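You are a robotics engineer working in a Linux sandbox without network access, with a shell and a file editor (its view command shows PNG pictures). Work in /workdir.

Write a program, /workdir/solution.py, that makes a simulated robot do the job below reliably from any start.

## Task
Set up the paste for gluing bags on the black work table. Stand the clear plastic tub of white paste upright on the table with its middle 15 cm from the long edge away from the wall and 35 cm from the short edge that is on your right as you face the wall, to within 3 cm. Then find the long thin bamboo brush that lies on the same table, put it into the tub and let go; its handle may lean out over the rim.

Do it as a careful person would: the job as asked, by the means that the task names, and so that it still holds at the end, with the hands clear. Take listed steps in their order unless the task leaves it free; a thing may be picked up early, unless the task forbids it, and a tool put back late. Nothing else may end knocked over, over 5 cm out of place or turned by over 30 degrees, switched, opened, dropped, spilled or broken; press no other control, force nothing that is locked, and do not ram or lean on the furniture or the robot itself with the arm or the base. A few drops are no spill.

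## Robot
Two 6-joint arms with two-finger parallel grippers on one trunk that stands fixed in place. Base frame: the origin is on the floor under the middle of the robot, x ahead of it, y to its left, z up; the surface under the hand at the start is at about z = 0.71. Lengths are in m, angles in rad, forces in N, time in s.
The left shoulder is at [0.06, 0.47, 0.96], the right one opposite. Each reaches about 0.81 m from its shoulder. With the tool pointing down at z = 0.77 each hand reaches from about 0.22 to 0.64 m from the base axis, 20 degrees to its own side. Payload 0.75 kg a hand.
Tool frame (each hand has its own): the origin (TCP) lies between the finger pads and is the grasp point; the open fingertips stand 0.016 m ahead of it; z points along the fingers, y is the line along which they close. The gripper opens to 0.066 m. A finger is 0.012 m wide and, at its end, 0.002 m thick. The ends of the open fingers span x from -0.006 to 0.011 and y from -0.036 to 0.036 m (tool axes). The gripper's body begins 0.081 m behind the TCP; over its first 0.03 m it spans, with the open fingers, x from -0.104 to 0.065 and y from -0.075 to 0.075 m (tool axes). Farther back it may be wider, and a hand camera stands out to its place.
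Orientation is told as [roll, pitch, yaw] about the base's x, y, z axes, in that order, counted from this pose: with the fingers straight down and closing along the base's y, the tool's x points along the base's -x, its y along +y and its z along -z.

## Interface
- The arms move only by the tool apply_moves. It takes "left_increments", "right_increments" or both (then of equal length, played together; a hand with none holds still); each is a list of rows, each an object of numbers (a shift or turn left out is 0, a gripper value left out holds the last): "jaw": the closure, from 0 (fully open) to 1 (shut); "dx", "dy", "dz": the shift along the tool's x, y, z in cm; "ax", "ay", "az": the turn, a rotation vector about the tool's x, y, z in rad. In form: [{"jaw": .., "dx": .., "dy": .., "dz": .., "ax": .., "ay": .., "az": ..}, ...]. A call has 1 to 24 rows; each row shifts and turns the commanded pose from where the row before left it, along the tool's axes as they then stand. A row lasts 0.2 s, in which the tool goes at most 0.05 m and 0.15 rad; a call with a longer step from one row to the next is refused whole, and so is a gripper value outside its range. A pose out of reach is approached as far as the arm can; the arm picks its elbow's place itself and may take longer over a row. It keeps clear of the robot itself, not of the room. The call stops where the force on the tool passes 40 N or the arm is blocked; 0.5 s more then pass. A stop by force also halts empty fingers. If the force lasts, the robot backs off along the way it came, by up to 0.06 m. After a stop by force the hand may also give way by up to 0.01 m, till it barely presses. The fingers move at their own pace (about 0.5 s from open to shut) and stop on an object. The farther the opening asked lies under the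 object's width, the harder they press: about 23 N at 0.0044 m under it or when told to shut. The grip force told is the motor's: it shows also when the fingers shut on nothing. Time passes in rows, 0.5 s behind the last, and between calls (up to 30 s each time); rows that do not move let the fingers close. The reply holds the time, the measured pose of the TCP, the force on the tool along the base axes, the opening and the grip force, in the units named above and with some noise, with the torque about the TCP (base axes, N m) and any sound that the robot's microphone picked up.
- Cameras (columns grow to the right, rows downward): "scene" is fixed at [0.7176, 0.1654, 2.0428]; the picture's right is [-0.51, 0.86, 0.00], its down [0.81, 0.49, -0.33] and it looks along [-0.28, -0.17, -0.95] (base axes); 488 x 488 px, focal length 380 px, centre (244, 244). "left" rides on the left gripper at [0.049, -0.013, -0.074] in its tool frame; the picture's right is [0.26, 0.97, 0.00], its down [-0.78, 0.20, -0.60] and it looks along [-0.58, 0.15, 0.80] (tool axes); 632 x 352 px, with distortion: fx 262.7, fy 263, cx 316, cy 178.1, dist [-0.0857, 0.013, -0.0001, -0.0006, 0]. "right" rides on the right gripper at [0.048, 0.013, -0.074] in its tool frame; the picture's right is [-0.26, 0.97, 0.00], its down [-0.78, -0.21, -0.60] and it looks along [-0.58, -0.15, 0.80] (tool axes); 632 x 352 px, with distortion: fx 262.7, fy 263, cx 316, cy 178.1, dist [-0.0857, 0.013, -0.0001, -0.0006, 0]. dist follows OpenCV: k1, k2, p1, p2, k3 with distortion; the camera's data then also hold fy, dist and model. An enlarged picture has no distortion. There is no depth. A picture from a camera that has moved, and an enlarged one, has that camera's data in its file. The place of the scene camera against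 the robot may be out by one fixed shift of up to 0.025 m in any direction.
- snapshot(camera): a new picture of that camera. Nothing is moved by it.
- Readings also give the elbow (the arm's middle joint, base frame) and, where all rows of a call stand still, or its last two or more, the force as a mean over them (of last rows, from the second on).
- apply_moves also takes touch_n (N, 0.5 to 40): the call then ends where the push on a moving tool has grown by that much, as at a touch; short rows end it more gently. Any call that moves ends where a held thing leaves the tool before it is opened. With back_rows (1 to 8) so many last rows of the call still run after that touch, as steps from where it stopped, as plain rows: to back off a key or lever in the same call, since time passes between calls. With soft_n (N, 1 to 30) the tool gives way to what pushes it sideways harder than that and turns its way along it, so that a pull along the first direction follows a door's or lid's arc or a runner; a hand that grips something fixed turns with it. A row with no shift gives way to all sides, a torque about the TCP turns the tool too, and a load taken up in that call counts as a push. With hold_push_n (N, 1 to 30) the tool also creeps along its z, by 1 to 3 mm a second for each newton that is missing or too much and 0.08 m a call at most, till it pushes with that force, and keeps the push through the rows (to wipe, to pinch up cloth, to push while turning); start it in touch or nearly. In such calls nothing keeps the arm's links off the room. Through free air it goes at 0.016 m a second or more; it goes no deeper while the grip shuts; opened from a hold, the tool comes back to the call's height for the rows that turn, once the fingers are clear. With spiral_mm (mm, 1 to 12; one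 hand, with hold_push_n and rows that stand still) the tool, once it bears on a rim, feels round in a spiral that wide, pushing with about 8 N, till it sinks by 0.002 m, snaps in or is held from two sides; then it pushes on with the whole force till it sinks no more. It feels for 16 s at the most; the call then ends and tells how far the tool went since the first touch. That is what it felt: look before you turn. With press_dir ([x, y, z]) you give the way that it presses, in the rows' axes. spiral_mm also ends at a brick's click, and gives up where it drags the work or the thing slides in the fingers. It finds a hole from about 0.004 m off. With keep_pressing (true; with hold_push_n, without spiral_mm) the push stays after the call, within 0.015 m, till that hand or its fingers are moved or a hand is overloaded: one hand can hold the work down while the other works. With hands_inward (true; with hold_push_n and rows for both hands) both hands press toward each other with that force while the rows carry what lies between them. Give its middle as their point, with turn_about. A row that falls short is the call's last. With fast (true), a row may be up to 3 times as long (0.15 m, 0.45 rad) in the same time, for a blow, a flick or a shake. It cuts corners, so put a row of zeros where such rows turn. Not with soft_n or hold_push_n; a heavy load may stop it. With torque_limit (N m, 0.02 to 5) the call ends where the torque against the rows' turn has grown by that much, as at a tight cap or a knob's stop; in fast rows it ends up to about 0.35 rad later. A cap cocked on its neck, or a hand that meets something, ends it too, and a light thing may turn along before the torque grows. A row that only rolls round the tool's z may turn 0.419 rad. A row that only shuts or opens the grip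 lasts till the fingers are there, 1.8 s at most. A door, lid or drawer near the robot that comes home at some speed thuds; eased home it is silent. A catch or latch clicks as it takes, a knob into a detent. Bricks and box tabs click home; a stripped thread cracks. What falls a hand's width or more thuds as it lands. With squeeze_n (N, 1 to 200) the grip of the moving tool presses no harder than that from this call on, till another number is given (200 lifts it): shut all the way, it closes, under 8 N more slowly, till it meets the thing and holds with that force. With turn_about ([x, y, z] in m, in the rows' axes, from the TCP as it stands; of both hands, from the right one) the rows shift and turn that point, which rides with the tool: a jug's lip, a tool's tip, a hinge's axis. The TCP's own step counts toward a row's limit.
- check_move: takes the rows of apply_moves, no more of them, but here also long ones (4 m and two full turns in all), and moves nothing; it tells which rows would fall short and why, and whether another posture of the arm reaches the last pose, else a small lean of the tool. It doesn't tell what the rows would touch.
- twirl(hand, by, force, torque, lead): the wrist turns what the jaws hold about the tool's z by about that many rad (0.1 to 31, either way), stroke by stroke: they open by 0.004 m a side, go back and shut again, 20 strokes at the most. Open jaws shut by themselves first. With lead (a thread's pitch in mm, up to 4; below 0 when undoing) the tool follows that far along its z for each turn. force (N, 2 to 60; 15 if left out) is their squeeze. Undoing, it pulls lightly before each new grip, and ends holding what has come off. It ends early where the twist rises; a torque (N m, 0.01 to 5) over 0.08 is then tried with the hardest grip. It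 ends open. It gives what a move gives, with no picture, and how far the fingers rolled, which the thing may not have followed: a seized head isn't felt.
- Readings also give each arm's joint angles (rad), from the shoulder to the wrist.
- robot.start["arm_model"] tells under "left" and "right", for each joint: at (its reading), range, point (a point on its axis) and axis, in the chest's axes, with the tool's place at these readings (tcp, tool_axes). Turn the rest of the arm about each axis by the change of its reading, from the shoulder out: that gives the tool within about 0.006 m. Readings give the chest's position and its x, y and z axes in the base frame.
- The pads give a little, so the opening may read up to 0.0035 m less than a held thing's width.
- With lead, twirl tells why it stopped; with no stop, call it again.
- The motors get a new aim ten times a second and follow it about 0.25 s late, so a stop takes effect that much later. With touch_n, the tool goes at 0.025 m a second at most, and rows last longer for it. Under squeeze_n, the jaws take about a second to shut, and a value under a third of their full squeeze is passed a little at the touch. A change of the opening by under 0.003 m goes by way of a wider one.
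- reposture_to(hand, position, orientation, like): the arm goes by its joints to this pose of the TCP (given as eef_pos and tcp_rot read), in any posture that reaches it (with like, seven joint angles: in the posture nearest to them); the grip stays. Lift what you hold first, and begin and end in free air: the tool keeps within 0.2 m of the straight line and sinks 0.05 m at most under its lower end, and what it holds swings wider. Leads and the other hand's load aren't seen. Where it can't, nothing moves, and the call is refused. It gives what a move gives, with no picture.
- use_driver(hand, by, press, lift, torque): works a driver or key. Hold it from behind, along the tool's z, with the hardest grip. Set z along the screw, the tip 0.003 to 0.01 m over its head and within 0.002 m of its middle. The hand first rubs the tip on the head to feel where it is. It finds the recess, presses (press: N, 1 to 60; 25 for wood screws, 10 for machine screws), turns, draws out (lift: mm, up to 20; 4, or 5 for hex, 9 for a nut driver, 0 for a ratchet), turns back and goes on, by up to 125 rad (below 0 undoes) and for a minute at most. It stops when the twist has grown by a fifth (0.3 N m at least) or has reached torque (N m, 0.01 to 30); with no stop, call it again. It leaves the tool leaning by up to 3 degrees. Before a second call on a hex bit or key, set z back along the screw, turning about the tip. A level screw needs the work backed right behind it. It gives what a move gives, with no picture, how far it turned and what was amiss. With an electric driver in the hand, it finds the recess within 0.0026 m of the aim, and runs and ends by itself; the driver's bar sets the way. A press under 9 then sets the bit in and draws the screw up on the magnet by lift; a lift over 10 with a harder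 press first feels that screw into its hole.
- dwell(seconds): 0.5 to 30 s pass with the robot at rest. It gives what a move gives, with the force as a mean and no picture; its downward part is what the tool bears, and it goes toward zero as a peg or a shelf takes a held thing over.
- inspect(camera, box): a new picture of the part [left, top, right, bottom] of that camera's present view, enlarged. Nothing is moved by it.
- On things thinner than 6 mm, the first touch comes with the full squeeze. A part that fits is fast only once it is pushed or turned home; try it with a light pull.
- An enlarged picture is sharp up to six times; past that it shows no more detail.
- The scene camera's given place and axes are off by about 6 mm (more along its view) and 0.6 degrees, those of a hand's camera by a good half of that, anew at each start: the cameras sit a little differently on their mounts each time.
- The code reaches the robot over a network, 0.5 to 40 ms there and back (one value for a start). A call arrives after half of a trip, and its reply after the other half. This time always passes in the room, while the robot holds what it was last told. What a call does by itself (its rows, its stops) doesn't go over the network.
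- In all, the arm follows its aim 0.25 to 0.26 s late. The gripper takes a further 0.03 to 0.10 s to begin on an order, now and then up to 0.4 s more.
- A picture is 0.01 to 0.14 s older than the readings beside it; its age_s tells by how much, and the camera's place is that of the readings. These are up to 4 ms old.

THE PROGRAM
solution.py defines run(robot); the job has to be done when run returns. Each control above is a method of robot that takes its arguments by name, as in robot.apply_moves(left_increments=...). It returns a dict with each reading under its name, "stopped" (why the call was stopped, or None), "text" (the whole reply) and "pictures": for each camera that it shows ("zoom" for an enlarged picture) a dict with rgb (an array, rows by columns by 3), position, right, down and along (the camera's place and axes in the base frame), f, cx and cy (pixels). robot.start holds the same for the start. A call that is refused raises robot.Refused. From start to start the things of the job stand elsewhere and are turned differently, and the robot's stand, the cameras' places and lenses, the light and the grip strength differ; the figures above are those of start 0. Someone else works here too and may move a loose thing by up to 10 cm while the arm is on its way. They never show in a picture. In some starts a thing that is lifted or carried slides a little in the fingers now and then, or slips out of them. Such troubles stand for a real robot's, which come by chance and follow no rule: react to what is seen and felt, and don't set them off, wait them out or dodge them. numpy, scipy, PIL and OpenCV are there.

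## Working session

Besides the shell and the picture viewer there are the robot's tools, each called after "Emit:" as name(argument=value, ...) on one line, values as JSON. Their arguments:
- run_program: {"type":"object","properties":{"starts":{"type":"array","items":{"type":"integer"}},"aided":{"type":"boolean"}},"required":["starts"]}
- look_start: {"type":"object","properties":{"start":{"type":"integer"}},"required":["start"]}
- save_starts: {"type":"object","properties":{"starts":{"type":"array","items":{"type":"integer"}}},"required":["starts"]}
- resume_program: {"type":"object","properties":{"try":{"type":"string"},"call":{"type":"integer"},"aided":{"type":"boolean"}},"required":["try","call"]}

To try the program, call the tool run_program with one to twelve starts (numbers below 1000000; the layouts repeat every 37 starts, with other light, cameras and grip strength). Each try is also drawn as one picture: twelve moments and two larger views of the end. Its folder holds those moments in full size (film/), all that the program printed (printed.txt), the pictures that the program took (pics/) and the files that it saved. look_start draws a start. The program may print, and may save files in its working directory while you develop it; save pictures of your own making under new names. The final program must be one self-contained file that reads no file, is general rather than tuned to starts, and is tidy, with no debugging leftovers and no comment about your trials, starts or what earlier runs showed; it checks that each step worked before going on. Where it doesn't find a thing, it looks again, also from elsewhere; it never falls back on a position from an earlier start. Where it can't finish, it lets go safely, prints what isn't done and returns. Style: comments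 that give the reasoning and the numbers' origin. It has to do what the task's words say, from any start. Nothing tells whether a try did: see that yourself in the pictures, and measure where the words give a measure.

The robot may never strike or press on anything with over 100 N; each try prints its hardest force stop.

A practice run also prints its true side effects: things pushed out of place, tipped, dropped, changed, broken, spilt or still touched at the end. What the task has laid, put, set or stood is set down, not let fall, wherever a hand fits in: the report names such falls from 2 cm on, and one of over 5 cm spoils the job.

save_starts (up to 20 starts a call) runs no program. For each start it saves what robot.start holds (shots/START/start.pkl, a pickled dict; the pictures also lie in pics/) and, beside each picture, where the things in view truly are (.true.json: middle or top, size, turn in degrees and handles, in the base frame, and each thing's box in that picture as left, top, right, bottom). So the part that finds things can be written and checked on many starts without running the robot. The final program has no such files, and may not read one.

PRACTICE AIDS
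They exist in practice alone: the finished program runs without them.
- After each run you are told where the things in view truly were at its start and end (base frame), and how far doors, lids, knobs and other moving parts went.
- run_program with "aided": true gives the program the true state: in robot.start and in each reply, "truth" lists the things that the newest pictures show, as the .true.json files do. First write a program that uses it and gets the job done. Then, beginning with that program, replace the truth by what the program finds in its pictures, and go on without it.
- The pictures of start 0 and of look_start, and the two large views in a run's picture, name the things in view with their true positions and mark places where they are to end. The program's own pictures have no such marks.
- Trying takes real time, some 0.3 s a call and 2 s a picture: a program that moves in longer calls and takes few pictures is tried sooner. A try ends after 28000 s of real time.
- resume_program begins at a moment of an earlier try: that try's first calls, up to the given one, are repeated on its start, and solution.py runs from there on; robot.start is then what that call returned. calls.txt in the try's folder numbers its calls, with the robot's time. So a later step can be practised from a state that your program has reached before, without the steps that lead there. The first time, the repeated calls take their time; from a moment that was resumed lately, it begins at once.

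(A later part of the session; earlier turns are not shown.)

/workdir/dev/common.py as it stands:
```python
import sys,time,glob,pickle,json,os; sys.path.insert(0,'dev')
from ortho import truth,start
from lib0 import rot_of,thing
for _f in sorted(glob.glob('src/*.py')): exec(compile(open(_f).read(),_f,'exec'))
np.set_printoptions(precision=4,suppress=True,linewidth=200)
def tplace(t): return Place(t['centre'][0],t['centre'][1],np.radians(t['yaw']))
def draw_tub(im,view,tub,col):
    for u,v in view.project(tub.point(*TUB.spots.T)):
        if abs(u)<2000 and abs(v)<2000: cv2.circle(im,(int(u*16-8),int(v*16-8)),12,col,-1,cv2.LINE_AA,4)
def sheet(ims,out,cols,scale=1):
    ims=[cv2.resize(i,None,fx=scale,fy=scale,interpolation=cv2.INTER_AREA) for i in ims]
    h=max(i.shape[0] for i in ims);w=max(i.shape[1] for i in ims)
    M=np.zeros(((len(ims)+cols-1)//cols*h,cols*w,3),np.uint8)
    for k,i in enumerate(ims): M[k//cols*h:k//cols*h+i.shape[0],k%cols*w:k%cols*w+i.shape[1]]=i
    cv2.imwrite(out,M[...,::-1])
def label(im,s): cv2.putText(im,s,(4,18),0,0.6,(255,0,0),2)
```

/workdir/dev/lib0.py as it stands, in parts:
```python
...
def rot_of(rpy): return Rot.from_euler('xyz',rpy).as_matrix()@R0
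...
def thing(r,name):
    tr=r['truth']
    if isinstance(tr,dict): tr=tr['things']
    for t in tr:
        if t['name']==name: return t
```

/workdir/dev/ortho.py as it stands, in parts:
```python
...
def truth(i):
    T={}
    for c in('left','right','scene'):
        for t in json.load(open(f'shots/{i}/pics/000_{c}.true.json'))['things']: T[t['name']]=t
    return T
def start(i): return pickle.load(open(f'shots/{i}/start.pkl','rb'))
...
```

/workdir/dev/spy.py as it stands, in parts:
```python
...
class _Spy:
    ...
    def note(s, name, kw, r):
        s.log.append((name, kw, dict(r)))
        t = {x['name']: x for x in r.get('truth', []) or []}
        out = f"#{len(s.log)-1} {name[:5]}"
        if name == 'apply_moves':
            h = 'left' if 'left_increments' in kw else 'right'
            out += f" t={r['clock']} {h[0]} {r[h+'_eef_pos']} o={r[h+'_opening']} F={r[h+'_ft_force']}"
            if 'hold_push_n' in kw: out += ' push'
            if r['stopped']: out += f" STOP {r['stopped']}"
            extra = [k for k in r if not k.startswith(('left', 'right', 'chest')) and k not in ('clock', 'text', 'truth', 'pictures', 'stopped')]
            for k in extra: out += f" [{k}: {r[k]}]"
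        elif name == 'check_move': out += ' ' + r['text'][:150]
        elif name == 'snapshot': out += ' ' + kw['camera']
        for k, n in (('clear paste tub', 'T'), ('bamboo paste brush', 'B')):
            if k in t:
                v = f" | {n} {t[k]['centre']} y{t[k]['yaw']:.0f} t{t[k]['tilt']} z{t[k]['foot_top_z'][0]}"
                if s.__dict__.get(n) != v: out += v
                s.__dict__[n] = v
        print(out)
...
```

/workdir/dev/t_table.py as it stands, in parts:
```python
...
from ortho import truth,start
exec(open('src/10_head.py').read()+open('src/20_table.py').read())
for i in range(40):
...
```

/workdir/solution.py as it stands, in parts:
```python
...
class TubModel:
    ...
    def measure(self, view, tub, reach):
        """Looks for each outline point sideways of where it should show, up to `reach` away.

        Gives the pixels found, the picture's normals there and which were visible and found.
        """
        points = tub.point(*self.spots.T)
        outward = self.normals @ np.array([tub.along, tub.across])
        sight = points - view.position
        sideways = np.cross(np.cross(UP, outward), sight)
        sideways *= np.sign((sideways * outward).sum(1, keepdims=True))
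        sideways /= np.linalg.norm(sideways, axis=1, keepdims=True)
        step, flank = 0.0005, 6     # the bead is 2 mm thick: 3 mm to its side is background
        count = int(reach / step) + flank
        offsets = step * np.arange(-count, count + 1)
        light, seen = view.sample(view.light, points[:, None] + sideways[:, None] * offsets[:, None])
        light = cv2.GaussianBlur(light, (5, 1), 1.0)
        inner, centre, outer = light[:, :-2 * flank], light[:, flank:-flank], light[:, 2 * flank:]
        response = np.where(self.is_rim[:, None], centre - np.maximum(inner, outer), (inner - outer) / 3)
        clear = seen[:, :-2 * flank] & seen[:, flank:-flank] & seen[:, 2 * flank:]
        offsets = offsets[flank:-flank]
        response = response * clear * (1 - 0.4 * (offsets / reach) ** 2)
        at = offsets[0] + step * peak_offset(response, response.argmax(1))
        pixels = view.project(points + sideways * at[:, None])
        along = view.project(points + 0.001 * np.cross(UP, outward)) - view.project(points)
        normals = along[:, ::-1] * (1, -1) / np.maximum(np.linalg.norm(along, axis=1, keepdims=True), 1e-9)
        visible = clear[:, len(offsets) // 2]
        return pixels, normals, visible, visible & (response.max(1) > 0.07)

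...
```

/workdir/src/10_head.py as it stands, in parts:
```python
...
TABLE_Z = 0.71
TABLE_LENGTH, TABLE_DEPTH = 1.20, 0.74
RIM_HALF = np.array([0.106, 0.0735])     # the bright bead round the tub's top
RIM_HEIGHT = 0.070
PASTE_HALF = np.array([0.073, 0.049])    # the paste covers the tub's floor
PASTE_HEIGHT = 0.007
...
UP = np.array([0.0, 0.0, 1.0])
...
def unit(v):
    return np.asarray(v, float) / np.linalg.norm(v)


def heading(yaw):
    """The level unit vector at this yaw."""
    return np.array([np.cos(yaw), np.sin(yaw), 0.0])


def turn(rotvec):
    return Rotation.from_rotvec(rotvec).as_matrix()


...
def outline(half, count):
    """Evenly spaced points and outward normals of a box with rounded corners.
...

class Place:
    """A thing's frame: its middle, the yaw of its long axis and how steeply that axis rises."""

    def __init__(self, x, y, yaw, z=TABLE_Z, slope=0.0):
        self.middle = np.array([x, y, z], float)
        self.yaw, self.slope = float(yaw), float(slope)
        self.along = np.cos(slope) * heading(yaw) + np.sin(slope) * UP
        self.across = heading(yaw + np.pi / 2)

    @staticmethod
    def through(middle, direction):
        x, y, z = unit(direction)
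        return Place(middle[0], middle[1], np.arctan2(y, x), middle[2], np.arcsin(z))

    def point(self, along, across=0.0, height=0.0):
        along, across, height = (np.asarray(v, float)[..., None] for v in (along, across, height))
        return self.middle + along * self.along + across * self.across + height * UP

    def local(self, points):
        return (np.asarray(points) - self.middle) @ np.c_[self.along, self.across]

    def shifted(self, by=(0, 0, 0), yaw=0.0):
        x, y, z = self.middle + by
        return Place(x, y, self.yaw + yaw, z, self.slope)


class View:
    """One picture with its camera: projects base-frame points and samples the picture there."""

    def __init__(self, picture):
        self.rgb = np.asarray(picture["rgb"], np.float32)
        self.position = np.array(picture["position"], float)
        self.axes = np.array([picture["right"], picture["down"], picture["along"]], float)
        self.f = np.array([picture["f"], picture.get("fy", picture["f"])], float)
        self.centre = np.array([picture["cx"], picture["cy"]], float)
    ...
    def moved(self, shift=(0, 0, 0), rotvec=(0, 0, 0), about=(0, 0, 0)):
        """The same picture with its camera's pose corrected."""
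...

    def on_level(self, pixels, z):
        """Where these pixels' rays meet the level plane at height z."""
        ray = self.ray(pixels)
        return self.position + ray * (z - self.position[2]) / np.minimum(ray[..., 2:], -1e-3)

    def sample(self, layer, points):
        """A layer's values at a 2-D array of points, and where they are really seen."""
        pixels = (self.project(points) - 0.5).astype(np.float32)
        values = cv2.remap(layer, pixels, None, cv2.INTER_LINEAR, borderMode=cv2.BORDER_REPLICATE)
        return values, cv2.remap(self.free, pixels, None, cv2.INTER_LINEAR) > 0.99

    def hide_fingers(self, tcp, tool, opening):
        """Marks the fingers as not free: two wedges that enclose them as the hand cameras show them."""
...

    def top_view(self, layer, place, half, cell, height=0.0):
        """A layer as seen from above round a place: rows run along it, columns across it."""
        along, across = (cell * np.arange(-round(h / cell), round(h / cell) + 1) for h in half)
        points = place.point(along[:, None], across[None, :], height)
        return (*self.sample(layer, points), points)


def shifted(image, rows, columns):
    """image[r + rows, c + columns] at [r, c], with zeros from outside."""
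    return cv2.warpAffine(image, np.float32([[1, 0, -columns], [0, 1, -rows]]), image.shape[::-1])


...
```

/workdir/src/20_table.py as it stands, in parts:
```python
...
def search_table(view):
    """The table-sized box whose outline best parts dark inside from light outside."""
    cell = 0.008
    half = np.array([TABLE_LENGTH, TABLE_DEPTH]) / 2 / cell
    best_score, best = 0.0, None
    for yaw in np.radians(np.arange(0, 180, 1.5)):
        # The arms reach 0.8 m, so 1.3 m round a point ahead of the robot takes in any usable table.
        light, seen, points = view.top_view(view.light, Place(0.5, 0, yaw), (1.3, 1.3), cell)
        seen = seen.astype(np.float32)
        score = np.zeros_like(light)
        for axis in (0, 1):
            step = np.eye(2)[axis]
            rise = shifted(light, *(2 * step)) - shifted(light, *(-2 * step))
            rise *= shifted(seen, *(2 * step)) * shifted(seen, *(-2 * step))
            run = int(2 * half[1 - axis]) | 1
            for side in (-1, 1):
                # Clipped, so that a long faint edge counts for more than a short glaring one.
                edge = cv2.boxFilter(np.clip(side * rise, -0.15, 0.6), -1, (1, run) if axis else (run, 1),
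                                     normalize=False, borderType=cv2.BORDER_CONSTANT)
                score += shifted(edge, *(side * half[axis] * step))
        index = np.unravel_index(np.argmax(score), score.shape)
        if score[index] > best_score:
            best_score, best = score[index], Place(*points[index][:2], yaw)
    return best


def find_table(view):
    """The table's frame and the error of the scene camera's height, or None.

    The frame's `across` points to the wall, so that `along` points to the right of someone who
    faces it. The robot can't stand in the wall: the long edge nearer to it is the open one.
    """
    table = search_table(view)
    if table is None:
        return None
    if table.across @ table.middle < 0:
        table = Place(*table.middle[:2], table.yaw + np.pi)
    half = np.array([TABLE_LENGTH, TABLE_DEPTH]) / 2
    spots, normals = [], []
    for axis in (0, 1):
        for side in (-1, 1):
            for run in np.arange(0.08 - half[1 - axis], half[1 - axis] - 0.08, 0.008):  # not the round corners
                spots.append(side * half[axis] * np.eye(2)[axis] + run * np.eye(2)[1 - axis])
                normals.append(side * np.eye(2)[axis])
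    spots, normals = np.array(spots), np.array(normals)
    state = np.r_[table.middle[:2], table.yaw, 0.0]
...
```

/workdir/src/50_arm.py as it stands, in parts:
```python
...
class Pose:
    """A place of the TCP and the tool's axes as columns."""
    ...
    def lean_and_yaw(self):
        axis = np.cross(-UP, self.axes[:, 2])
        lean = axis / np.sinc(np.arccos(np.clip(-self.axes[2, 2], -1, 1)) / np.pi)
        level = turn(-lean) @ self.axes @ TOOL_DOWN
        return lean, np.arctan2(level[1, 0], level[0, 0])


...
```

```bash
cd /workdir; cat runs/005_start0/trace.txt | cut -c1-230;  cat runs/005_start2/trace.txt | cut -c1-260
```

```text
#1 apply t=2.1 l [0.1203, 0.2188, 1.019] o=0.066 F=[5.1, -9.8, 3.9]
#2 apply t=4.3 r [0.1222, -0.2165, 1.0173] o=0.066 F=[3.7, 11.0, 2.2]
#3 snaps scene
#4 inspe
#5 inspe
survey tub [0.406  0.1889 0.7101] 270.26520744618756 1.0 brush [ 0.4798 -0.4109  0.7157] -145.0741687516572 0.2200000000110595 [np.float32(0.45614374), np.float32(0.035988912)]
#6 check every row is in reach
can True
#7 apply t=9.1 l [0.3105, 0.2685, 0.9082] o=0.066 F=[-9.1, 5.3, 0.6]
#8 snaps left
see_tub [-12.9353 -30.7917  -1.9505] -4.539806665566505 [-2.4271 -0.8909  0.    ] 0.5151515151515151
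#9 apply t=10.8 l [0.3978, 0.2717, 0.8131] o=0.066 F=[-9.3, 2.5, 4.3]
#10 snaps left
see_tub [-2.8634  5.2469 -2.9179] -0.43607082877006453 [-0.4584  1.0106  0.    ] 0.7777777777777778
#11 apply t=12.3 l [0.3954, 0.2551, 0.7654] o=0.066 F=[-9.1, 4.3, 5.3]
#12 apply t=13.0 l [0.3966, 0.2552, 0.7607] o=0.066 F=[-10.2, 3.5, 5.3]
#13 apply t=14.1 l [0.3987, 0.2551, 0.7614] o=0.0043 F=[-10.4, 3.5, 5.9] | T [0.402, 0.167, 0.747] y-91 t2 z0.709
#14 snaps left
#15 apply t=15.3 l [0.3953, 0.2554, 0.7785] o=0.0043 F=[11.3, -4.7, -10.6] | T [0.399, 0.166, 0.765] y-90 t2 z0.726
#16 snaps left
#17 apply t=19.0 l [0.3871, -0.055, 0.7878] o=0.0043 F=[-13.3, 18.2, 2.9] | T [0.388, -0.15, 0.78] y-91 t4 z0.738
#18 snaps left | T [0.388, -0.151, 0.78] y-91 t4 z0.738
#19 apply t=20.4 l [0.387, -0.0553, 0.7632] o=0.0043 F=[-10.5, 13.8, 4.5] | T [0.388, -0.15, 0.755] y-91 t3 z0.713
#20 apply t=21.1 l [0.3881, -0.0579, 0.7613] o=0.0043 F=[-12.4, 17.2, 4.2] | T [0.389, -0.153, 0.754] y-91 t4 z0.711
#21 apply t=22.2 l [0.3891, -0.0602, 0.7635] o=0.0504 F=[-11.0, 15.7, 4.6] | T [0.389, -0.156, 0.745] y-91 t0 z0.71
#22 apply t=23.5 l [0.3881, -0.0261, 0.8081] o=0.0504 F=[13.0, -16.7, -6.8]
#23 apply t=26.6 l [0.1227, 0.2181, 1.02] o=0.0504 F=[3.2, -10.1, 3.5]
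#24 snaps scene
#25 inspe
#26 inspe
survey tub [ 0.3942 -0.1336  0.71  ] 449.2281738699391 1.0 brush [ 0.4799 -0.4109  0.7157] -145.0693086727643 0.22000000001849507 [np.float32(0.4565489), np.float32(0.03859864)]
tub off [ 7.2692 -1.7381]
#27 apply t=32.2 r [0.4622, -0.4331, 0.8376] o=0.066 F=[-12.6, -1.5, 0.6]
#28 snaps right
see_brush [-8.9329  8.0387] 2.9733967016321556 [False, True] 0.12300000266134885
#29 apply t=33.1 r [0.4725, -0.4337, 0.769] o=0.04 F=[-12.5, -0.3, 4.8]
#30 snaps right
see_brush [-2.9999 -2.5359] 0.19486819474828954 [False, True] 0.13200000002390144
#31 apply t=34.3 r [0.4751, -0.4314, 0.7406] o=0.04 F=[-11.6, -1.5, 5.6] | B [0.524, -0.425, 0.715] y-145 t0 z0.709
#32 apply t=35.0 r [0.4762, -0.4315, 0.7384] o=0.04 F=[-11.7, 0.0, 6.0]
#33 apply t=37.5 r [0.4788, -0.432, 0.7363] o=0.0398 F=[-12.6, -0.7, 7.0] push | B [0.526, -0.426, 0.715] y-145 t3 z0.709
#34 apply t=38.5 r [0.4781, -0.4327, 0.734] o=0.0198 F=[-8.2, -1.9, 6.1] | B [0.524, -0.423, 0.716] y-145 t39 z0.707
#35 apply t=39.8 r [0.4784, -0.4325, 0.731] o=0.0198 F=[-7.3, -0.8, 7.3] push
#36 apply t=40.7 r [0.4795, -0.4324, 0.7309] o=0.0 F=[-4.0, 0.4, 5.0]
#37 snaps right
#38 apply t=42.0 r [0.4738, -0.4324, 0.7563] o=0.0 F=[8.4, 1.1, -8.9]
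#39 snaps right
#40 apply t=46.4 r [0.3779, -0.1042, 0.8777] o=0.0 F=[-8.9, -9.6, 1.6]
#41 snaps scene
#42 snaps right
see_tub [  4.7064  -3.5608 -11.6754] 1.8552896203895912 [-2.706   5.8164  0.    ] 0.8536585365853658
#43 apply t=48.4 r [0.382, -0.1016, 0.8012] o=0.0 F=[1.6, 1.7, 5.4]
#44 snaps right
#45 apply t=49.7 r [0.3828, -0.1022, 0.771] o=0.0 F=[1.3, 0.8, 6.4]
#46 snaps right
#47 apply t=50.6 r [0.3833, -0.1022, 0.7705] o=0.03 F=[2.0, 0.9, 4.3]
#48 apply t=52.4 r [0.381, -0.1342, 0.8273] o=0.03 F=[10.1, 10.0, -7.2]
#49 apply t=56.1 r [0.1206, -0.2203, 1.009] o=0.03 F=[2.4, 8.5, -1.4]
#50 snaps scene
#51 inspe
#52 inspe
survey tub [ 0.3942 -0.1336  0.71  ] 449.2306408601069 1.0 brush [ 0.5323 -0.3992  0.7157] -144.9367163752625 0.22000000000043385 [np.float32(0.64994764), np.float32(0.1285333)]
tub off [ 7.2701 -1.7402]
#1 apply t=2.5 l [0.12, 0.2186, 1.0203] o=0.066 F=[4.3, -13.1, 3.3]
#2 apply t=4.7 r [0.1226, -0.2185, 1.0154] o=0.066 F=[3.4, 11.1, 4.3]
#3 snaps scene
#4 inspe
#5 inspe
survey tub [0.3681 0.038  0.71  ] 449.4699016874183 0.8333333333333334 brush [ 0.4602 -0.2991  0.7157] -172.48584908958884 0.22000000001067785 [np.float32(0.7603212), np.float32(0.026900958)]
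#6 check every row is in reach
can True
#7 apply t=9.3 l [0.2754, 0.1241, 0.9086] o=0.066 F=[-8.9, 10.9, -0.2]
#8 snaps left
see_tub [ 2.5321 -3.4665  5.6324] 2.8939502707576876 [ 0.2356 -1.1902  0.    ] 0.46236559139784944
#9 apply t=10.9 l [0.3625, 0.1503, 0.8224] o=0.066 F=[-10.2, 8.6, 4.7]
#10 snaps left
see_tub [-17.0698  16.1604  48.0502] 0.404711936573156 [-11.1629  -0.6598   0.    ] 0.5555555555555556
#11 apply t=12.1 l [0.351, 0.1445, 0.8163] o=0.066 F=[10.8, -7.3, -3.5]
#12 apply t=12.8 l [0.3473, 0.1456, 0.8155] o=0.066 F=[13.6, -9.0, -8.1]
#13 apply t=13.5 l [0.3478, 0.145, 0.8187] o=0.066 F=[8.1, -5.6, -8.1]
#14 apply t=14.6 l [0.3479, 0.1455, 0.8188] o=0.0 F=[3.2, -2.0, -8.8]
#15 snaps left
#16 apply t=15.6 l [0.3445, 0.1477, 0.8332] o=0.0 F=[-2.9, -0.1, -11.6]
#17 snaps left
#18 apply t=17.5 l [0.3751, 0.0092, 0.8499] o=0.0 F=[-13.0, 14.1, 1.2]
#19 snaps left
#20 apply t=18.9 l [0.378, 0.0059, 0.8286] o=0.0 F=[-1.1, 1.0, 5.3]
#21 apply t=19.6 l [0.3775, 0.0064, 0.8214] o=0.0 F=[2.4, -2.2, 5.9]
#22 apply t=21.4 l [0.3772, 0.0063, 0.8206] o=0.0497 F=[5.8, -6.0, 1.6]
#23 apply t=22.7 l [0.3739, 0.038, 0.8708] o=0.0497 F=[13.5, -15.3, -5.3]
#24 apply t=25.2 l [0.1236, 0.2148, 1.0185] o=0.0497 F=[4.0, -12.7, 3.7]
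#25 snaps scene
#26 inspe
#27 inspe
survey tub [0.3681 0.038  0.71  ] 449.45975430240577 0.825 brush [ 0.4602 -0.2991  0.7157] -172.48605634072246 0.2200000000075937 [np.float32(0.7632836), np.float32(0.032662183)]
tub off [-136.8308  -28.1828]
#28 apply t=31.8 r [0.4445, -0.2858, 0.8382] o=0.066 F=[-11.8, -5.5, 1.8]
#29 snaps right
see_brush [-2.4988 16.1189] -0.5061755974726512 [False, True] 0.12600000002453962
#30 apply t=32.8 r [0.4538, -0.2993, 0.7736] o=0.04 F=[3.6, 1.9, 4.2]
#31 snaps right
see_brush [ 2.0006 -2.8906] -0.37615881429433784 [False, True] 0.14200000423569023
#32 apply t=34.0 r [0.4521, -0.2983, 0.7448] o=0.04 F=[0.5, 0.3, 4.7]
#33 apply t=34.7 r [0.4492, -0.298, 0.739] o=0.04 F=[2.3, -0.7, 4.7]
#34 apply t=37.2 r [0.4473, -0.2987, 0.7272] o=0.04 F=[-0.3, -0.7, 6.3] push
#35 apply t=38.1 r [0.4478, -0.2985, 0.7271] o=0.02 F=[0.8, 0.6, 5.2]
#36 apply t=39.5 r [0.4473, -0.2985, 0.7258] o=0.02 F=[-2.8, -2.0, 10.8] push
#37 apply t=40.4 r [0.4481, -0.2999, 0.7257] o=0.0086 F=[-0.5, -0.2, 11.3] | B [0.456, -0.297, 0.715] y-173 t1 z0.709
#38 snaps right
#39 apply t=41.7 r [0.4423, -0.3014, 0.7466] o=0.0097 F=[10.2, 3.4, -10.1] | B [0.45, -0.298, 0.736] y-173 t4 z0.722
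#40 snaps right
#41 apply t=47.1 r [0.3696, -0.0597, 0.8729] o=0.0086 F=[-13.0, -21.8, -0.9] | B [0.368, -0.067, 0.86] y107 t8 z0.842
#42 apply t=48.2 r [0.3598, -0.03, 0.8723] o=0.0086 F=[-2.7, -6.3, 2.0] | B [0.361, -0.03, 0.871] y97 t7 z0.851
#43 snaps scene
#44 snaps right
see_tub [  6.8645 -21.1345  -5.9896] -1.1814963055656484 [7.9699 3.3136 0.    ] 0.9024390243902439
#45 apply t=50.2 r [0.3605, -0.0512, 0.7879] o=0.0086 F=[9.2, 15.7, -0.4] | T [0.363, 0.028, 0.756] y-88 t10 z0.703 | B [0.357, -0.06, 0.776] y96 t11 z0.746
#46 snaps right
#47 apply t=51.5 r [0.3647, -0.0454, 0.7798] o=0.0086 F=[-5.3, -6.0, 13.1] | T [0.363, 0.024, 0.761] y-87 t17 z0.699 | B [0.361, -0.054, 0.767] y96 t10 z0.74
#48 apply t=52.2 r [0.3635, -0.0361, 0.7794] o=0.0086 F=[-9.6, -22.7, 14.5] | T [0.369, 0.031, 0.76] y-94 t15 z0.699 | B [0.359, -0.045, 0.767] y89 t11 z0.737
#49 apply t=53.0 r [0.3602, -0.0326, 0.7791] o=0.0086 F=[-8.0, -23.9, 14.0] | T [0.366, 0.035, 0.761] y-94 t16 z0.698 | B [0.355, -0.041, 0.767] y89 t10 z0.739
#50 snaps right
#51 apply t=53.9 r [0.3516, -0.0306, 0.7678] o=0.0306 F=[2.8, 4.4, 5.0] | T [0.364, 0.042, 0.745] y-95 t0 z0.71 | B [0.357, -0.007, 0.766] y90 t23 z0.711
#52 apply t=54.6 r [0.3516, -0.0307, 0.7702] o=0.0306 F=[-15.2, -25.6, 3.6] | T [0.363, 0.041, 0.745] y-95 t0 z0.71 | B [0.357, -0.008, 0.766] y90 t23 z0.711
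TROUBLE the right arm stopped: short of its aim
```

```bash
cd /workdir; cat > dev/show.py <<'E'
exec(open('dev/common.py').read())
# usage: cols scale run:call,call ...
ims=[]
for a in sys.argv[3:]:
    d,cs=a.split(':'); L=pickle.load(open(glob.glob(f'runs/{d}/log.pkl')[0],'rb'))
    for c in cs.split(','):
        im=list(L[int(c)][2]['pictures'].values())[0]['rgb'].copy()
        if im.shape[0]>400: im=cv2.resize(im,(440,440),interpolation=cv2.INTER_AREA) if any(i.shape[0]<400 for i in ims) else im
        label(im,f'{d} #{c}'); ims.append(im)
sheet(ims,'dev/m1.png',int(sys.argv[1]),float(sys.argv[2]))
E
python3 dev/show.py 3 0.9 005_start2:8,10,31,38,40,44,46,50,43
```

```text
(no output)
```

View /workdir/dev/m1.png

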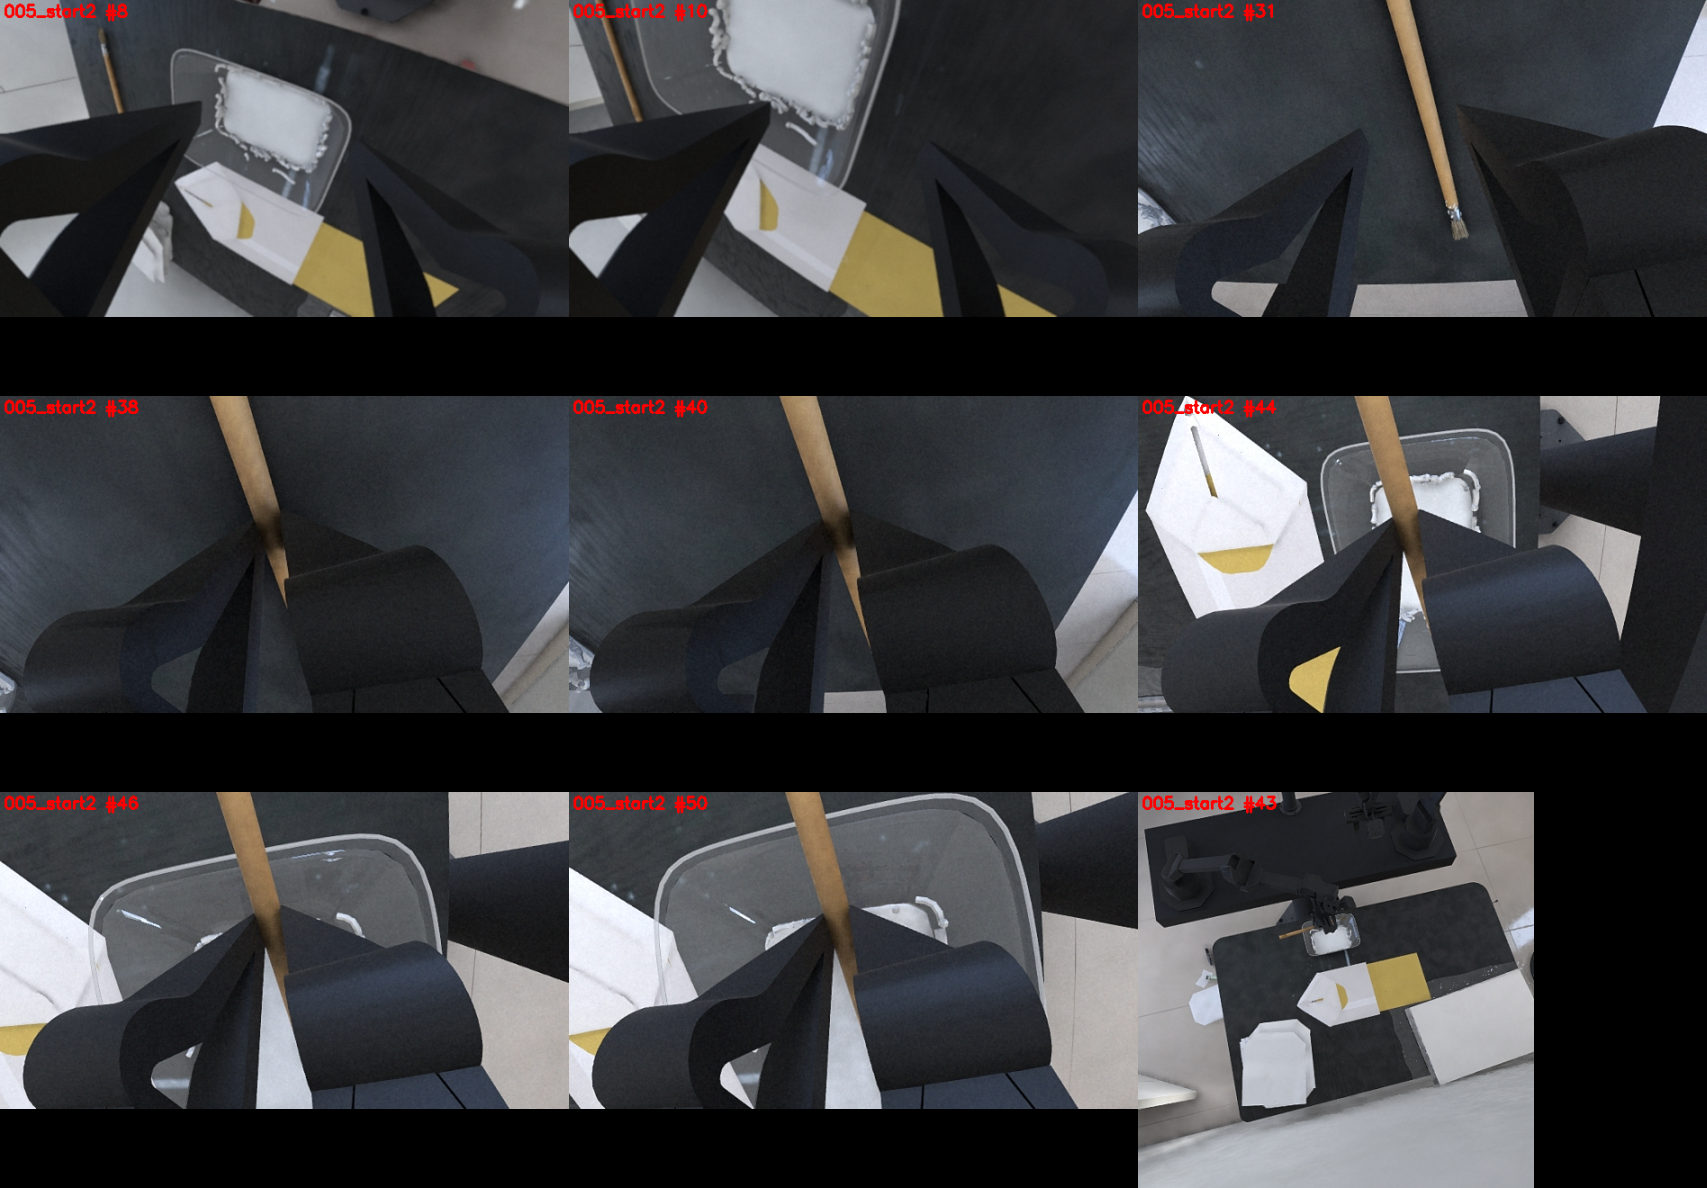

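```bash
cd /workdir; cat > dev/q.py <<'E'
exec(open('dev/common.py').read())
L=pickle.load(open('runs/005_start2/log.pkl','rb'))
for k in (30,32,37,39,41,42,45,47,49):
    r=L[k][2]
    if 'right_tcp_rot' not in r: continue
    p=Pose(r['right_eef_pos'],rot_of(r['right_tcp_rot']));l,y=p.lean_and_yaw()
    print(k,p.point,np.degrees(l).round(1),round(np.degrees(y)),r['right_joint angles'],np.linalg.norm(p.wrist-[0.06,-0.47,0.96]).round(3),thing(r,'bamboo paste brush'))
print(L[34][2]['text'][:900])
E
python3 dev/q.py | cut -c1-330
```

```text
30 [ 0.4538 -0.2993  0.7736] [ 0.3 -0.7  0. ] -173 [0.408, 0.565, 0.0, 1.773, -0.002, 0.792, -2.855] 0.427 {'name': 'bamboo paste brush', 'centre': [0.456, -0.3, 0.715], 'size': [0.26, 0.012, 0.011], 'yaw': -172.0, 'tilt': 0, 'foot_top_z': [0.709, 0.721]}
32 [ 0.4521 -0.2983  0.7448] [ 0.5 -0.5  0. ] -173 [0.41, 0.63, 0.0, 1.777, 0.007, 0.723, -2.852] 0.426 {'name': 'bamboo paste brush', 'centre': [0.456, -0.3, 0.715], 'size': [0.26, 0.012, 0.011], 'yaw': -172.0, 'tilt': 0, 'foot_top_z': [0.709, 0.721]}
37 [ 0.4481 -0.2999  0.7257] [-0.1 -0.   0. ] -173 [0.414, 0.674, 0.0, 1.782, -0.005, 0.686, -2.84] 0.425 {'name': 'bamboo paste brush', 'centre': [0.456, -0.297, 0.715], 'size': [0.26, 0.012, 0.011], 'yaw': -173.0, 'tilt': 1, 'foot_top_z': [0.709, 0.721]}
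39 [ 0.4423 -0.3014  0.7466] [-0.8  1.6  0. ] -173 [0.415, 0.621, 0.0, 1.785, -0.002, 0.764, -2.84] 0.424 {'name': 'bamboo paste brush', 'centre': [0.45, -0.298, 0.736], 'size': [0.26, 0.012, 0.011], 'yaw': -173.0, 'tilt': 4, 'foot_top_z': [0.722, 0.75]}
41 [ 0.3696 -0.0597  0.8729] [-19.6   0.4   0. ] 106 [0.993, 0.902, 0.0, 0.796, -0.182, 1.735, -0.859] 0.579 {'name': 'bamboo paste brush', 'centre': [0.368, -0.067, 0.86], 'size': [0.26, 0.012, 0.011], 'yaw': 107.0, 'tilt': 8, 'foot_top_z': [0.842, 0.878]}
42 [ 0.3598 -0.03    0.8723] [-22.4   0.6   0. ] 96 [1.042, 1.185, 0.0, 0.255, -0.208, 2.04, -0.691] 0.606 {'name': 'bamboo paste brush', 'centre': [0.361, -0.03, 0.871], 'size': [0.26, 0.012, 0.011], 'yaw': 97.0, 'tilt': 7, 'foot_top_z': [0.851, 0.891]}
45 [ 0.3605 -0.0512  0.7879] [-23.5   1.3   0. ] 95 [1.021, 1.093, 0.0, 0.726, -0.192, 1.688, -0.62] 0.585 {'name': 'bamboo paste brush', 'centre': [0.357, -0.06, 0.776], 'size': [0.26, 0.012, 0.011], 'yaw': 96.0, 'tilt': 11, 'foot_top_z': [0.746, 0.805]}
47 [ 0.3647 -0.0454  0.7798] [-21.5   0.2   0. ] 94 [1.021, 1.1, 0.0, 0.733, -0.192, 1.634, -0.609] 0.584 {'name': 'bamboo paste brush', 'centre': [0.361, -0.054, 0.767], 'size': [0.26, 0.012, 0.011], 'yaw': 96.0, 'tilt': 10, 'foot_top_z': [0.74, 0.795]}
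49 [ 0.3602 -0.0326  0.7791] [-23.1   0.3   0. ] 88 [1.042, 1.204, 0.0, 0.531, -0.199, 1.759, -0.49] 0.597 {'name': 'bamboo paste brush', 'centre': [0.355, -0.041, 0.767], 'size': [0.26, 0.012, 0.011], 'yaw': 89.0, 'tilt': 10, 'foot_top_z': [0.739, 0.795]}
clock: 37.2
left_eef_pos: [0.1218, 0.2173, 1.0184]
left_tcp_rot: [0.005, -0.007, 0.004]
left_ft_force: [2.5, -7.0, -1.5]
left_mean force: [2.43, -7.03, -1.13]
left_ft_torque: [-0.24, 0.0, -0.01]
left_opening: 0.0497
left_grip_force: 0.1
left_joint angles: [1.337, -0.312, 0.0, 2.037, -0.007, 1.422, 1.34]
left_elbow: [0.052, 0.5051, 1.2639]
right_eef_pos: [0.4473, -0.2987, 0.7272]
right_tcp_rot: [0.001, -0.004, -3.025]
right_ft_force: [-0.3, -0.7, 6.3]
right_mean force: [-0.21, -0.64, 5.45]
right_ft_torque: [-0.1, 0.42, -0.05]
right_opening: 0.04
right_grip_force: 0.0
right_joint angles: [0.417, 0.67, 0.0, 1.782, -0.002, 0.693, -2.84]
right_elbow: [0.2731, -0.3758, 1.1579]
right joints allow a turn about the tool's z of: [5.76, -0.175]
chest position: [-0.0, 0.0, 0.9599]
chest axes: [[1.0, 0.0, 0.0], [0.0, 1.0, 0.0], [0.0, 0.0, 1.0]]
```

```bash
cd /workdir; python3 - <<'E'
s=open('src/10_head.py').read()
old=s[s.index('class Place:'):s.index('class View:')]
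new='''class Frame:
    """A thing's middle and axes: along its length, across it (level, unless given) and the normal."""

    def __init__(self, middle, along, across=None):
        self.middle = np.array(middle, float)
        self.along = unit(along)
        self.across = unit(np.cross(UP, along) if across is None else across)
        self.normal = np.cross(self.along, self.across)
        self.axes = np.c_[self.along, self.across, self.normal]
        self.yaw = np.arctan2(self.along[1], self.along[0])
        self.slope = np.arcsin(self.along[2])

    @staticmethod
    def level(x, y, yaw, z=TABLE_Z):
        return Frame((x, y, z), heading(yaw))

    def point(self, along, across=0.0, height=0.0):
        along, across, height = (np.asarray(v, float)[..., None] for v in (along, across, height))
        return self.middle + along * self.along + across * self.across + height * self.normal

    def local(self, points):
        return (np.asarray(points) - self.middle) @ self.axes

    def shifted(self, by):
        return Frame(self.middle + by, self.along, self.across)

    def turned(self, angle):
        rotation = turn(angle * self.normal)
        return Frame(self.middle, rotation @ self.along, rotation @ self.across)

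    def towards(self, direction):
        """This frame or its half turn, whichever points more that way."""
        return self if self.along @ direction >= 0 else self.turned(np.pi)

    def carried(self, source, target):
        """The frame that lies to `target` as this one does to `source`."""
        rotation = target.axes @ source.axes.T
        return Frame(target.point(*source.local(self.middle)), rotation @ self.along, rotation @ self.across)


'''
s=s.replace(old,new)
old=s[s.index('    def on_level'):s.index('    def sample')]
new='''    def meet(self, pixels, plane):
        """Where these pixels' rays meet the plane of a frame."""
        ray = self.ray(pixels)
        return self.position + ray * ((plane.middle - self.position) @ plane.normal / (ray @ plane.normal))[..., None]

'''
s=s.replace(old,new)
old=s[s.index('    def top_view'):s.index('def shifted(image')]
new='''    def flatten(self, layer, frame, half, cell):
        """A layer as it lies in a frame's plane (rows along, columns across), with `seen` and the points."""
        along, across = (cell * np.arange(-round(h / cell), round(h / cell) + 1) for h in half)
        points = frame.point(along[:, None], across[None, :])
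        return (*self.sample(layer, points), points)


'''
s=s.replace(old,new)
s=s.replace('''def shifted(image''','''def slid(image''')
s=s.replace('''TABLE_LENGTH, TABLE_DEPTH = 1.20, 0.74
''','''TABLE_HALF = np.array([0.60, 0.37])
''')
open('src/10_head.py','w').write(s)

s=open('src/20_table.py').read()
s=s.replace('shifted(light','slid(light').replace('shifted(seen','slid(seen').replace('shifted(edge','slid(edge')
s=s.replace('top_view','flatten').replace('Place(','Frame.level(')
s=s.replace('np.array([TABLE_LENGTH, TABLE_DEPTH]) / 2 / cell','TABLE_HALF / cell').replace('np.array([TABLE_LENGTH, TABLE_DEPTH]) / 2','TABLE_HALF')
s=s.replace('''    if table.across @ table.middle < 0:
        table = Frame.level(*table.middle[:2], table.yaw + np.pi)
''','''    if table.across @ table.middle < 0:
        table = table.turned(np.pi)
''')
s=s.replace('''            found = Frame.level(*s[:3]).local(view.moved(shift=s[3] * UP).on_level(pixels, TABLE_Z))
''','''            top = Frame.level(*s[:3])
            found = top.local(view.moved(shift=s[3] * UP).meet(pixels, top))[:, :2]
''')
open('src/20_table.py','w').write(s)
E
cat > src/30_tub.py <<'E'


# --------------------------------------------------------------------------
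# Finding the tub
# --------------------------------------------------------------------------

def whiteness(view, area, half):
    """The picture scaled from 0 (the bare table) to 1 (paste and paper), as found within an area."""
    light, seen, _ = view.flatten(view.light, area, half, 0.004)
    black, white = np.percentile(light[seen], (20, 95)) if seen.any() else (0.0, 1.0)
    return np.clip((view.light - black) / max(white - black, 0.5), 0, 1).astype(np.float32)


def search_paste(view, area, half, turns):
    """Rough frames of paste-sized white patches with dark round them, best first.

    Their middles lie within `half` of the area's, and their yaw is its yaw plus one of `turns`.
    """
    cell = 0.004
    layer = whiteness(view, area, np.add(half, 0.05)) - 0.5
    size = np.hypot(*half) + PASTE_HALF[0] + 0.02
    cells = PASTE_HALF / cell
    rows, columns = (int(1.8 * c) | 1 for c in cells)
    found = []
    for angle in turns:
        frame = area.turned(angle)
        white, seen, points = view.flatten(layer, frame.shifted(PASTE_HEIGHT * UP), (size, size), cell)
        white *= seen       # what is hidden speaks neither for nor against
        sides = []
        for sign in (-1, 1):        # strips 14 mm outside the patch: past the smears, inside the rim
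            sides.append(slid(cv2.blur(white, (columns, 3)), sign * (cells[0] + 3.5), 0))
            sides.append(slid(cv2.blur(white, (3, rows)), 0, sign * (cells[1] + 3.5)))
        score = cv2.blur(white, (columns, rows)) - 0.7 * np.mean(sides, 0) - 0.3 * np.max(sides, 0)
        score[(np.abs(area.local(points)[..., :2]) > half).any(-1)] = 0
        for _ in range(2):
            index = np.unravel_index(np.argmax(score), score.shape)
            found.append((score[index], frame.shifted(points[index] - frame.middle - PASTE_HEIGHT * UP)))
            score[np.linalg.norm(points - points[index], axis=-1) < 0.08] = 0
    distinct = []
    for score, frame in sorted(found, key=lambda f: -f[0]):
        if score > 0.25 and all(np.linalg.norm(frame.middle - d.middle) > 0.05 for d in distinct):
            distinct.append(frame)
    return distinct[:3]


class TubSighting:
    """The tub's frame as fitted to a picture by the bead of its rim and the edge of its paste.

    With `tcp`, the picture is a hand camera's, which truly is tilted by some degrees and some
    millimetres higher or lower than read. That is solved for too: `tilt` is the hand's error,
    `view` the corrected camera, and `tub` lies to the read TCP as it does to the true one.
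    """

    RIM, RIM_NORMALS = outline(RIM_HALF, 120)
    EDGE, EDGE_NORMALS = outline(PASTE_HALF + 0.002, 60)       # smears widen the paste by 2 mm
    IS_RIM = np.arange(180) < 120
    SPOTS = np.c_[np.r_[RIM, EDGE], np.where(IS_RIM, RIM_HEIGHT, PASTE_HEIGHT)]
    NORMALS = np.r_[RIM_NORMALS, EDGE_NORMALS]
    STEP = 0.0005
    REACH = 0.03

    def __init__(self, view, rough, tcp=None):
        self.given, self.pivot = view, np.zeros(3) if tcp is None else tcp
        # How far x, y, yaw, height and the two tilts may be from the rough frame (one sigma).
        self.spread = np.r_[0.02, 0.02, 0.15, (1e-5,) * 3 if tcp is None else (0.007, 0.06, 0.06)]
        self.first = np.r_[rough.middle[:2], rough.yaw, TABLE_Z, 0.0, 0.0]
        state = self.first
        for blurs in ((0.004, 0.003, 0.002), (0.002, 0.0015, 0.001), (0.001, 0.0005)):
            state = self.improve(state, blurs)
        self.view, self.tub = self.unpack(state)
        self.tilt = np.r_[state[4:], 0.0]
        response, visible, _, _ = self.probe(state)
        middle = response.shape[1] // 2
        fits = response[:, middle - 3:middle + 4].max(1) > 0.5
        self.count = (fits & self.IS_RIM).sum()
        self.share = self.count / max((visible & self.IS_RIM).sum(), 30)

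    def unpack(self, state):
        return self.given.moved(rotvec=(state[4], state[5], 0), about=self.pivot), Frame.level(*state[:4])

    def probe(self, state):
        """Looks sideways from each outline point: how much each spot there is like bead or edge (0 to 1)."""
        view, tub = self.unpack(state)
        points = tub.point(*self.SPOTS.T)
        outward = self.NORMALS @ np.array([tub.along, tub.across])
        tangent = np.cross(UP, outward)
        sideways = np.cross(tangent, points - view.position)
        sideways *= np.sign((sideways * outward).sum(1, keepdims=True))
        sideways /= np.linalg.norm(sideways, axis=1, keepdims=True)
        flank = 7       # the bead is 2 mm thick: 3.5 mm to its side is background
        count = int(self.REACH / self.STEP) + flank
        probes = points[:, None] + sideways[:, None] * self.STEP * np.arange(-count, count + 1)[:, None]
        # Averaging 2 mm along the outline lowers the grain and blurs what only crosses it.
        samples = [view.sample(view.light, probes + d * tangent[:, None]) for d in (-0.002, 0, 0.002)]
        light, seen = cv2.GaussianBlur(np.mean([s[0] for s in samples], 0), (5, 1), 1.0), samples[1][1]
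        inner, centre, outer = light[:, :-2 * flank], light[:, flank:-flank], light[:, 2 * flank:]
        # The bead is about a third brighter than the table, the paste three times as bright.
        response = np.where(self.IS_RIM[:, None], (centre - np.maximum(inner, outer)) / 0.12, (inner - outer) / 0.7)
        clear = seen[:, :-2 * flank] & seen[:, flank:-flank] & seen[:, 2 * flank:]
        normals = np.cross(tangent, sideways)
        return np.clip(response, 0, 1) * clear, clear[:, clear.shape[1] // 2], points, sideways

    def improve(self, state, blurs):
        """A random search, ever narrower, for the state that lays most outline points on their like.

        Smears and glints are stronger than the bead, so the best spot of each probe can't be trusted.
        """
        response, visible, points, sideways = self.probe(state)
        view = self.unpack(state)[0]
        plane_normals = sideways
        slopes = []
        for k in range(6):
            camera, tub = self.unpack(state + 0.01 * self.spread * np.eye(6)[k])
            # The moved outline as the unmoved camera would have to see it.
            seen = (tub.point(*self.SPOTS.T) - camera.position) @ camera.axes.T @ view.axes + view.position
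            slopes.append(((seen - points) * plane_normals).sum(1) / 0.01)
        slopes = np.array(slopes)[:, visible] / self.STEP
        response = response[visible]
        if len(response) < 12:
            return state
        weights = np.where(self.IS_RIM, 1.0, 0.7)[visible]
        random = np.random.default_rng(0)
        prior = (self.first - state) / self.spread
        # Start from states that keep the outline within about twice the first blur.
        stiffness = slopes @ slopes.T / len(response) / (2 * blurs[0] / self.STEP) ** 2
        mean, covariance = np.zeros(6), np.linalg.inv(np.eye(6) + 2 * stiffness)
        for blur in np.repeat(blurs, 3):
            width = int(2 * blur / self.STEP) | 1
            soft = cv2.blur(cv2.dilate(response.astype(np.float32), np.ones((1, width // 2 | 1))), (width, 1))
            soft[:, [0, -1]] = 0
            trials = random.multivariate_normal(mean, covariance, 1500)
            index = np.clip(np.rint(trials @ slopes).astype(int) + soft.shape[1] // 2, 0, soft.shape[1] - 1)
            score = soft[np.arange(len(soft)), index] @ weights - 0.8 * ((trials - prior) ** 2).sum(1)
            best = trials[np.argsort(score)[-60:]]
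            mean, covariance = best.mean(0), 0.8 * np.cov(best.T) + 0.3 * covariance
        return state + mean * self.spread


def sight_tub(view, rough_frames, tcp=None):
    """The best of the fits from these rough frames, or None if none shows half of the visible rim."""
    sightings = [TubSighting(view, rough, tcp) for rough in rough_frames]
    return max((s for s in sightings if s.share > 0.5), key=lambda s: s.count, default=None)
E
sed -i 's/        normals = np.cross(tangent, sideways)\n//' src/30_tub.py
python3 - <<'E'
s=open('/workdir/src/30_tub.py').read()
s=s.replace("        normals = np.cross(tangent, sideways)\n","").replace("        plane_normals = sideways\n","").replace("plane_normals","sideways")
open('/workdir/src/30_tub.py','w').write(s)
s=open('/workdir/dev/common.py').read()
s=s.replace("Place(","Frame.level(").replace("TUB.spots","TubSighting.SPOTS")
open('/workdir/dev/common.py','w').write(s)
E
cat > dev/t_tubh.py <<'E'
exec(open('dev/common.py').read())
cases=[]
for i in range(40):
    s=start(i);cases.append((f's{i}',s['pictures']['left'],s,'left',tplace(truth(i)['clear paste tub'])))
for d,cs in (('005_start0',(8,10,42)),('005_start2',(8,10,44))):
    L=pickle.load(open(f'runs/{d}/log.pkl','rb'))
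    for c in cs:
        h=L[c][1]['camera'];last=[l[2] for l in L[:c] if 'left_opening' in l[2]][-1]
        cases.append((f'{d}#{c}',L[c][2]['pictures'][h],last,h,tplace(thing(L[c][2],'clear paste tub'))))
ims=[];rng=np.random.default_rng(1)
for n,p,s,h,t in cases:
    v=View(p);tcp=np.array(s[h+'_eef_pos']);v.hide_fingers(tcp,rot_of(s[h+'_tcp_rot']),s[h+'_opening'])
    t0=time.time()
    g=t.shifted(np.r_[rng.normal(0,0.025,2),0])
    R=search_paste(v,g,(0.12,0.12),np.radians(np.arange(-30,31,7.5)))
    S=[TubSighting(v,r,tcp) for r in R]
    if not S: print(n,'none');continue
    b=max(S,key=lambda s:s.count)
    print(n,len(R),S.index(b),((b.tub.middle-t.middle)*1000).round(0),np.degrees(b.tub.yaw-t.yaw).round(1),np.degrees(b.tilt[:2]).round(1),b.count,[round(s.share,2).item() for s in S],round(time.time()-t0,1))
    if b.share<0.7 or '#' in n:
        im=p['rgb'].copy();draw_tub(im,v,R[S.index(b)],(255,0,0));draw_tub(im,b.view,b.tub,(0,255,0));label(im,n);ims.append(im)
sheet(ims[-15:],'dev/m1.png',3,0.9)
E
python3 dev/t_tubh.py
```

```text
s0 1 0 [14.  9.  4.] -3.4 [-1.4 -0.2] 46 [0.48] 0.1
s1 1 0 [-16.  -6.   3.] -2.9 [0.8 1.1] 23 [0.29] 0.1
s2 1 0 [  2. -10.   6.] 2.3 [-1.1  0.1] 65 [1.02] 0.1
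s3 1 0 [-16.   6.  -0.] -0.5 [2.7 4.7] 72 [1.0] 0.1
s4 1 0 [-14.   6.  16.] -0.3 [0.1 3. ] 75 [1.0] 0.1
s5 1 0 [  8. -17.  -4.] -1.1 [-1.1  0.8] 86 [1.02] 0.1
s6 1 0 [-12.  17.   8.] -1.9 [2.2 4.3] 71 [1.0] 0.1
s7 1 0 [ 8. 15.  4.] 0.4 [ 3.  -2.1] 74 [0.65] 0.1
s8 1 0 [-3. -2.  2.] -2.9 [0.1 2.3] 71 [1.0] 0.1
s9 1 0 [ 6. 12.  2.] 1.8 [ 1.4 -1.7] 116 [1.0] 0.1
s10 1 0 [-4. 13.  6.] 2.9 [-0.2 -0.4] 77 [0.77] 0.1
s11 1 0 [13. -3. -0.] 0.4 [-2.6 -0.1] 106 [0.96] 0.1
s12 1 0 [ 2. 12. -2.] 2.8 [-0.  -1.9] 115 [1.0] 0.1
s13 1 0 [ 8. 59. -1.] -26.1 [ 0.9 -0.1] 5 [0.07] 0.1
s14 1 0 [ 6. 10.  3.] -2.5 [1.1 4.8] 72 [0.72] 0.1
s15 1 0 [  1. -13.   0.] 0.3 [1.1 0.1] 38 [0.43] 0.1
s16 1 0 [-1. -9.  3.] -0.1 [ 0.7 -1. ] 108 [1.0] 0.1
s17 1 0 [ 7. 11.  1.] 6.6 [-0.7 -4.8] 68 [0.72] 0.1
s18 1 0 [-7. 18. -7.] -4.3 [0.9 3. ] 69 [1.0] 0.1
s19 1 0 [14.  7.  1.] -2.4 [-0.8 -3.3] 104 [0.97] 0.1
s20 1 0 [ -5. -15.   1.] 0.0 [-1.1 -2.1] 27 [0.38] 0.1
s21 1 0 [-15.   6.   5.] 0.4 [1.1 2.7] 92 [0.98] 0.1
s22 1 0 [ 4. -9. -4.] -1.4 [-1.5 -0.3] 64 [0.73] 0.1
s23 1 0 [12. -9.  0.] -2.4 [1.  1.6] 105 [0.96] 0.1
s24 1 0 [  3. -17.  -1.] 2.6 [-0.6 -0.7] 112 [1.0] 0.1
s25 1 0 [  1. -15.  -2.] 1.0 [-0.   2.4] 66 [1.0] 0.1
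s26 1 0 [ -3. -10.   4.] 2.3 [ 0.5 -1. ] 103 [0.98] 0.1
s27 1 0 [-12.   1.   2.] -0.0 [1.2 3.6] 71 [1.0] 0.1
s28 1 0 [-16.   3.   4.] 2.2 [2.3 2.5] 72 [1.0] 0.1
s29 1 0 [15.  8.  1.] -2.6 [ 0.2 -0. ] 75 [0.74] 0.1
s30 1 0 [ 6. -2.  7.] 2.8 [-1. -3.] 81 [1.01] 0.1
s31 1 0 [ -1. -13.  -1.] 3.4 [-1.6 -2.7] 55 [0.65] 0.1
s32 1 0 [14.  0.  5.] -1.8 [-1.7  2.1] 53 [0.73] 0.1
s33 1 0 [10.  2. -3.] 3.1 [-2.1 -2.5] 49 [0.49] 0.1
s34 none
s35 1 0 [ 7. -7.  6.] 3.3 [-1.   0.4] 83 [1.0] 0.1
s36 1 0 [ 8. -6. -3.] -0.2 [-1.9  1.7] 69 [0.7] 0.1
s37 1 0 [16. 13. 13.] -3.8 [ 1.6 -0.8] 68 [0.7] 0.1
s38 1 0 [-17.  -1.  -1.] -2.4 [1.7 1. ] 53 [0.57] 0.1
s39 1 0 [  4. -14.   5.] 1.7 [-1.6 -0.5] 65 [1.0] 0.1
005_start0#8 1 0 [-9. -8. -1.] -4.2 [-2.7 -0.8] 51 [0.52] 0.1
005_start0#10 1 0 [-12.  -1.  -3.] -5.1 [-1.  -0.4] 36 [0.82] 0.1
005_start0#42 none
005_start2#8 1 0 [8. 1. 4.] 2.1 [ 0.8 -1.8] 42 [0.46] 0.1
005_start2#10 1 0 [12. -1.  4.] 1.4 [ 0.1 -0.1] 31 [0.69] 0.1
005_start2#44 none
```

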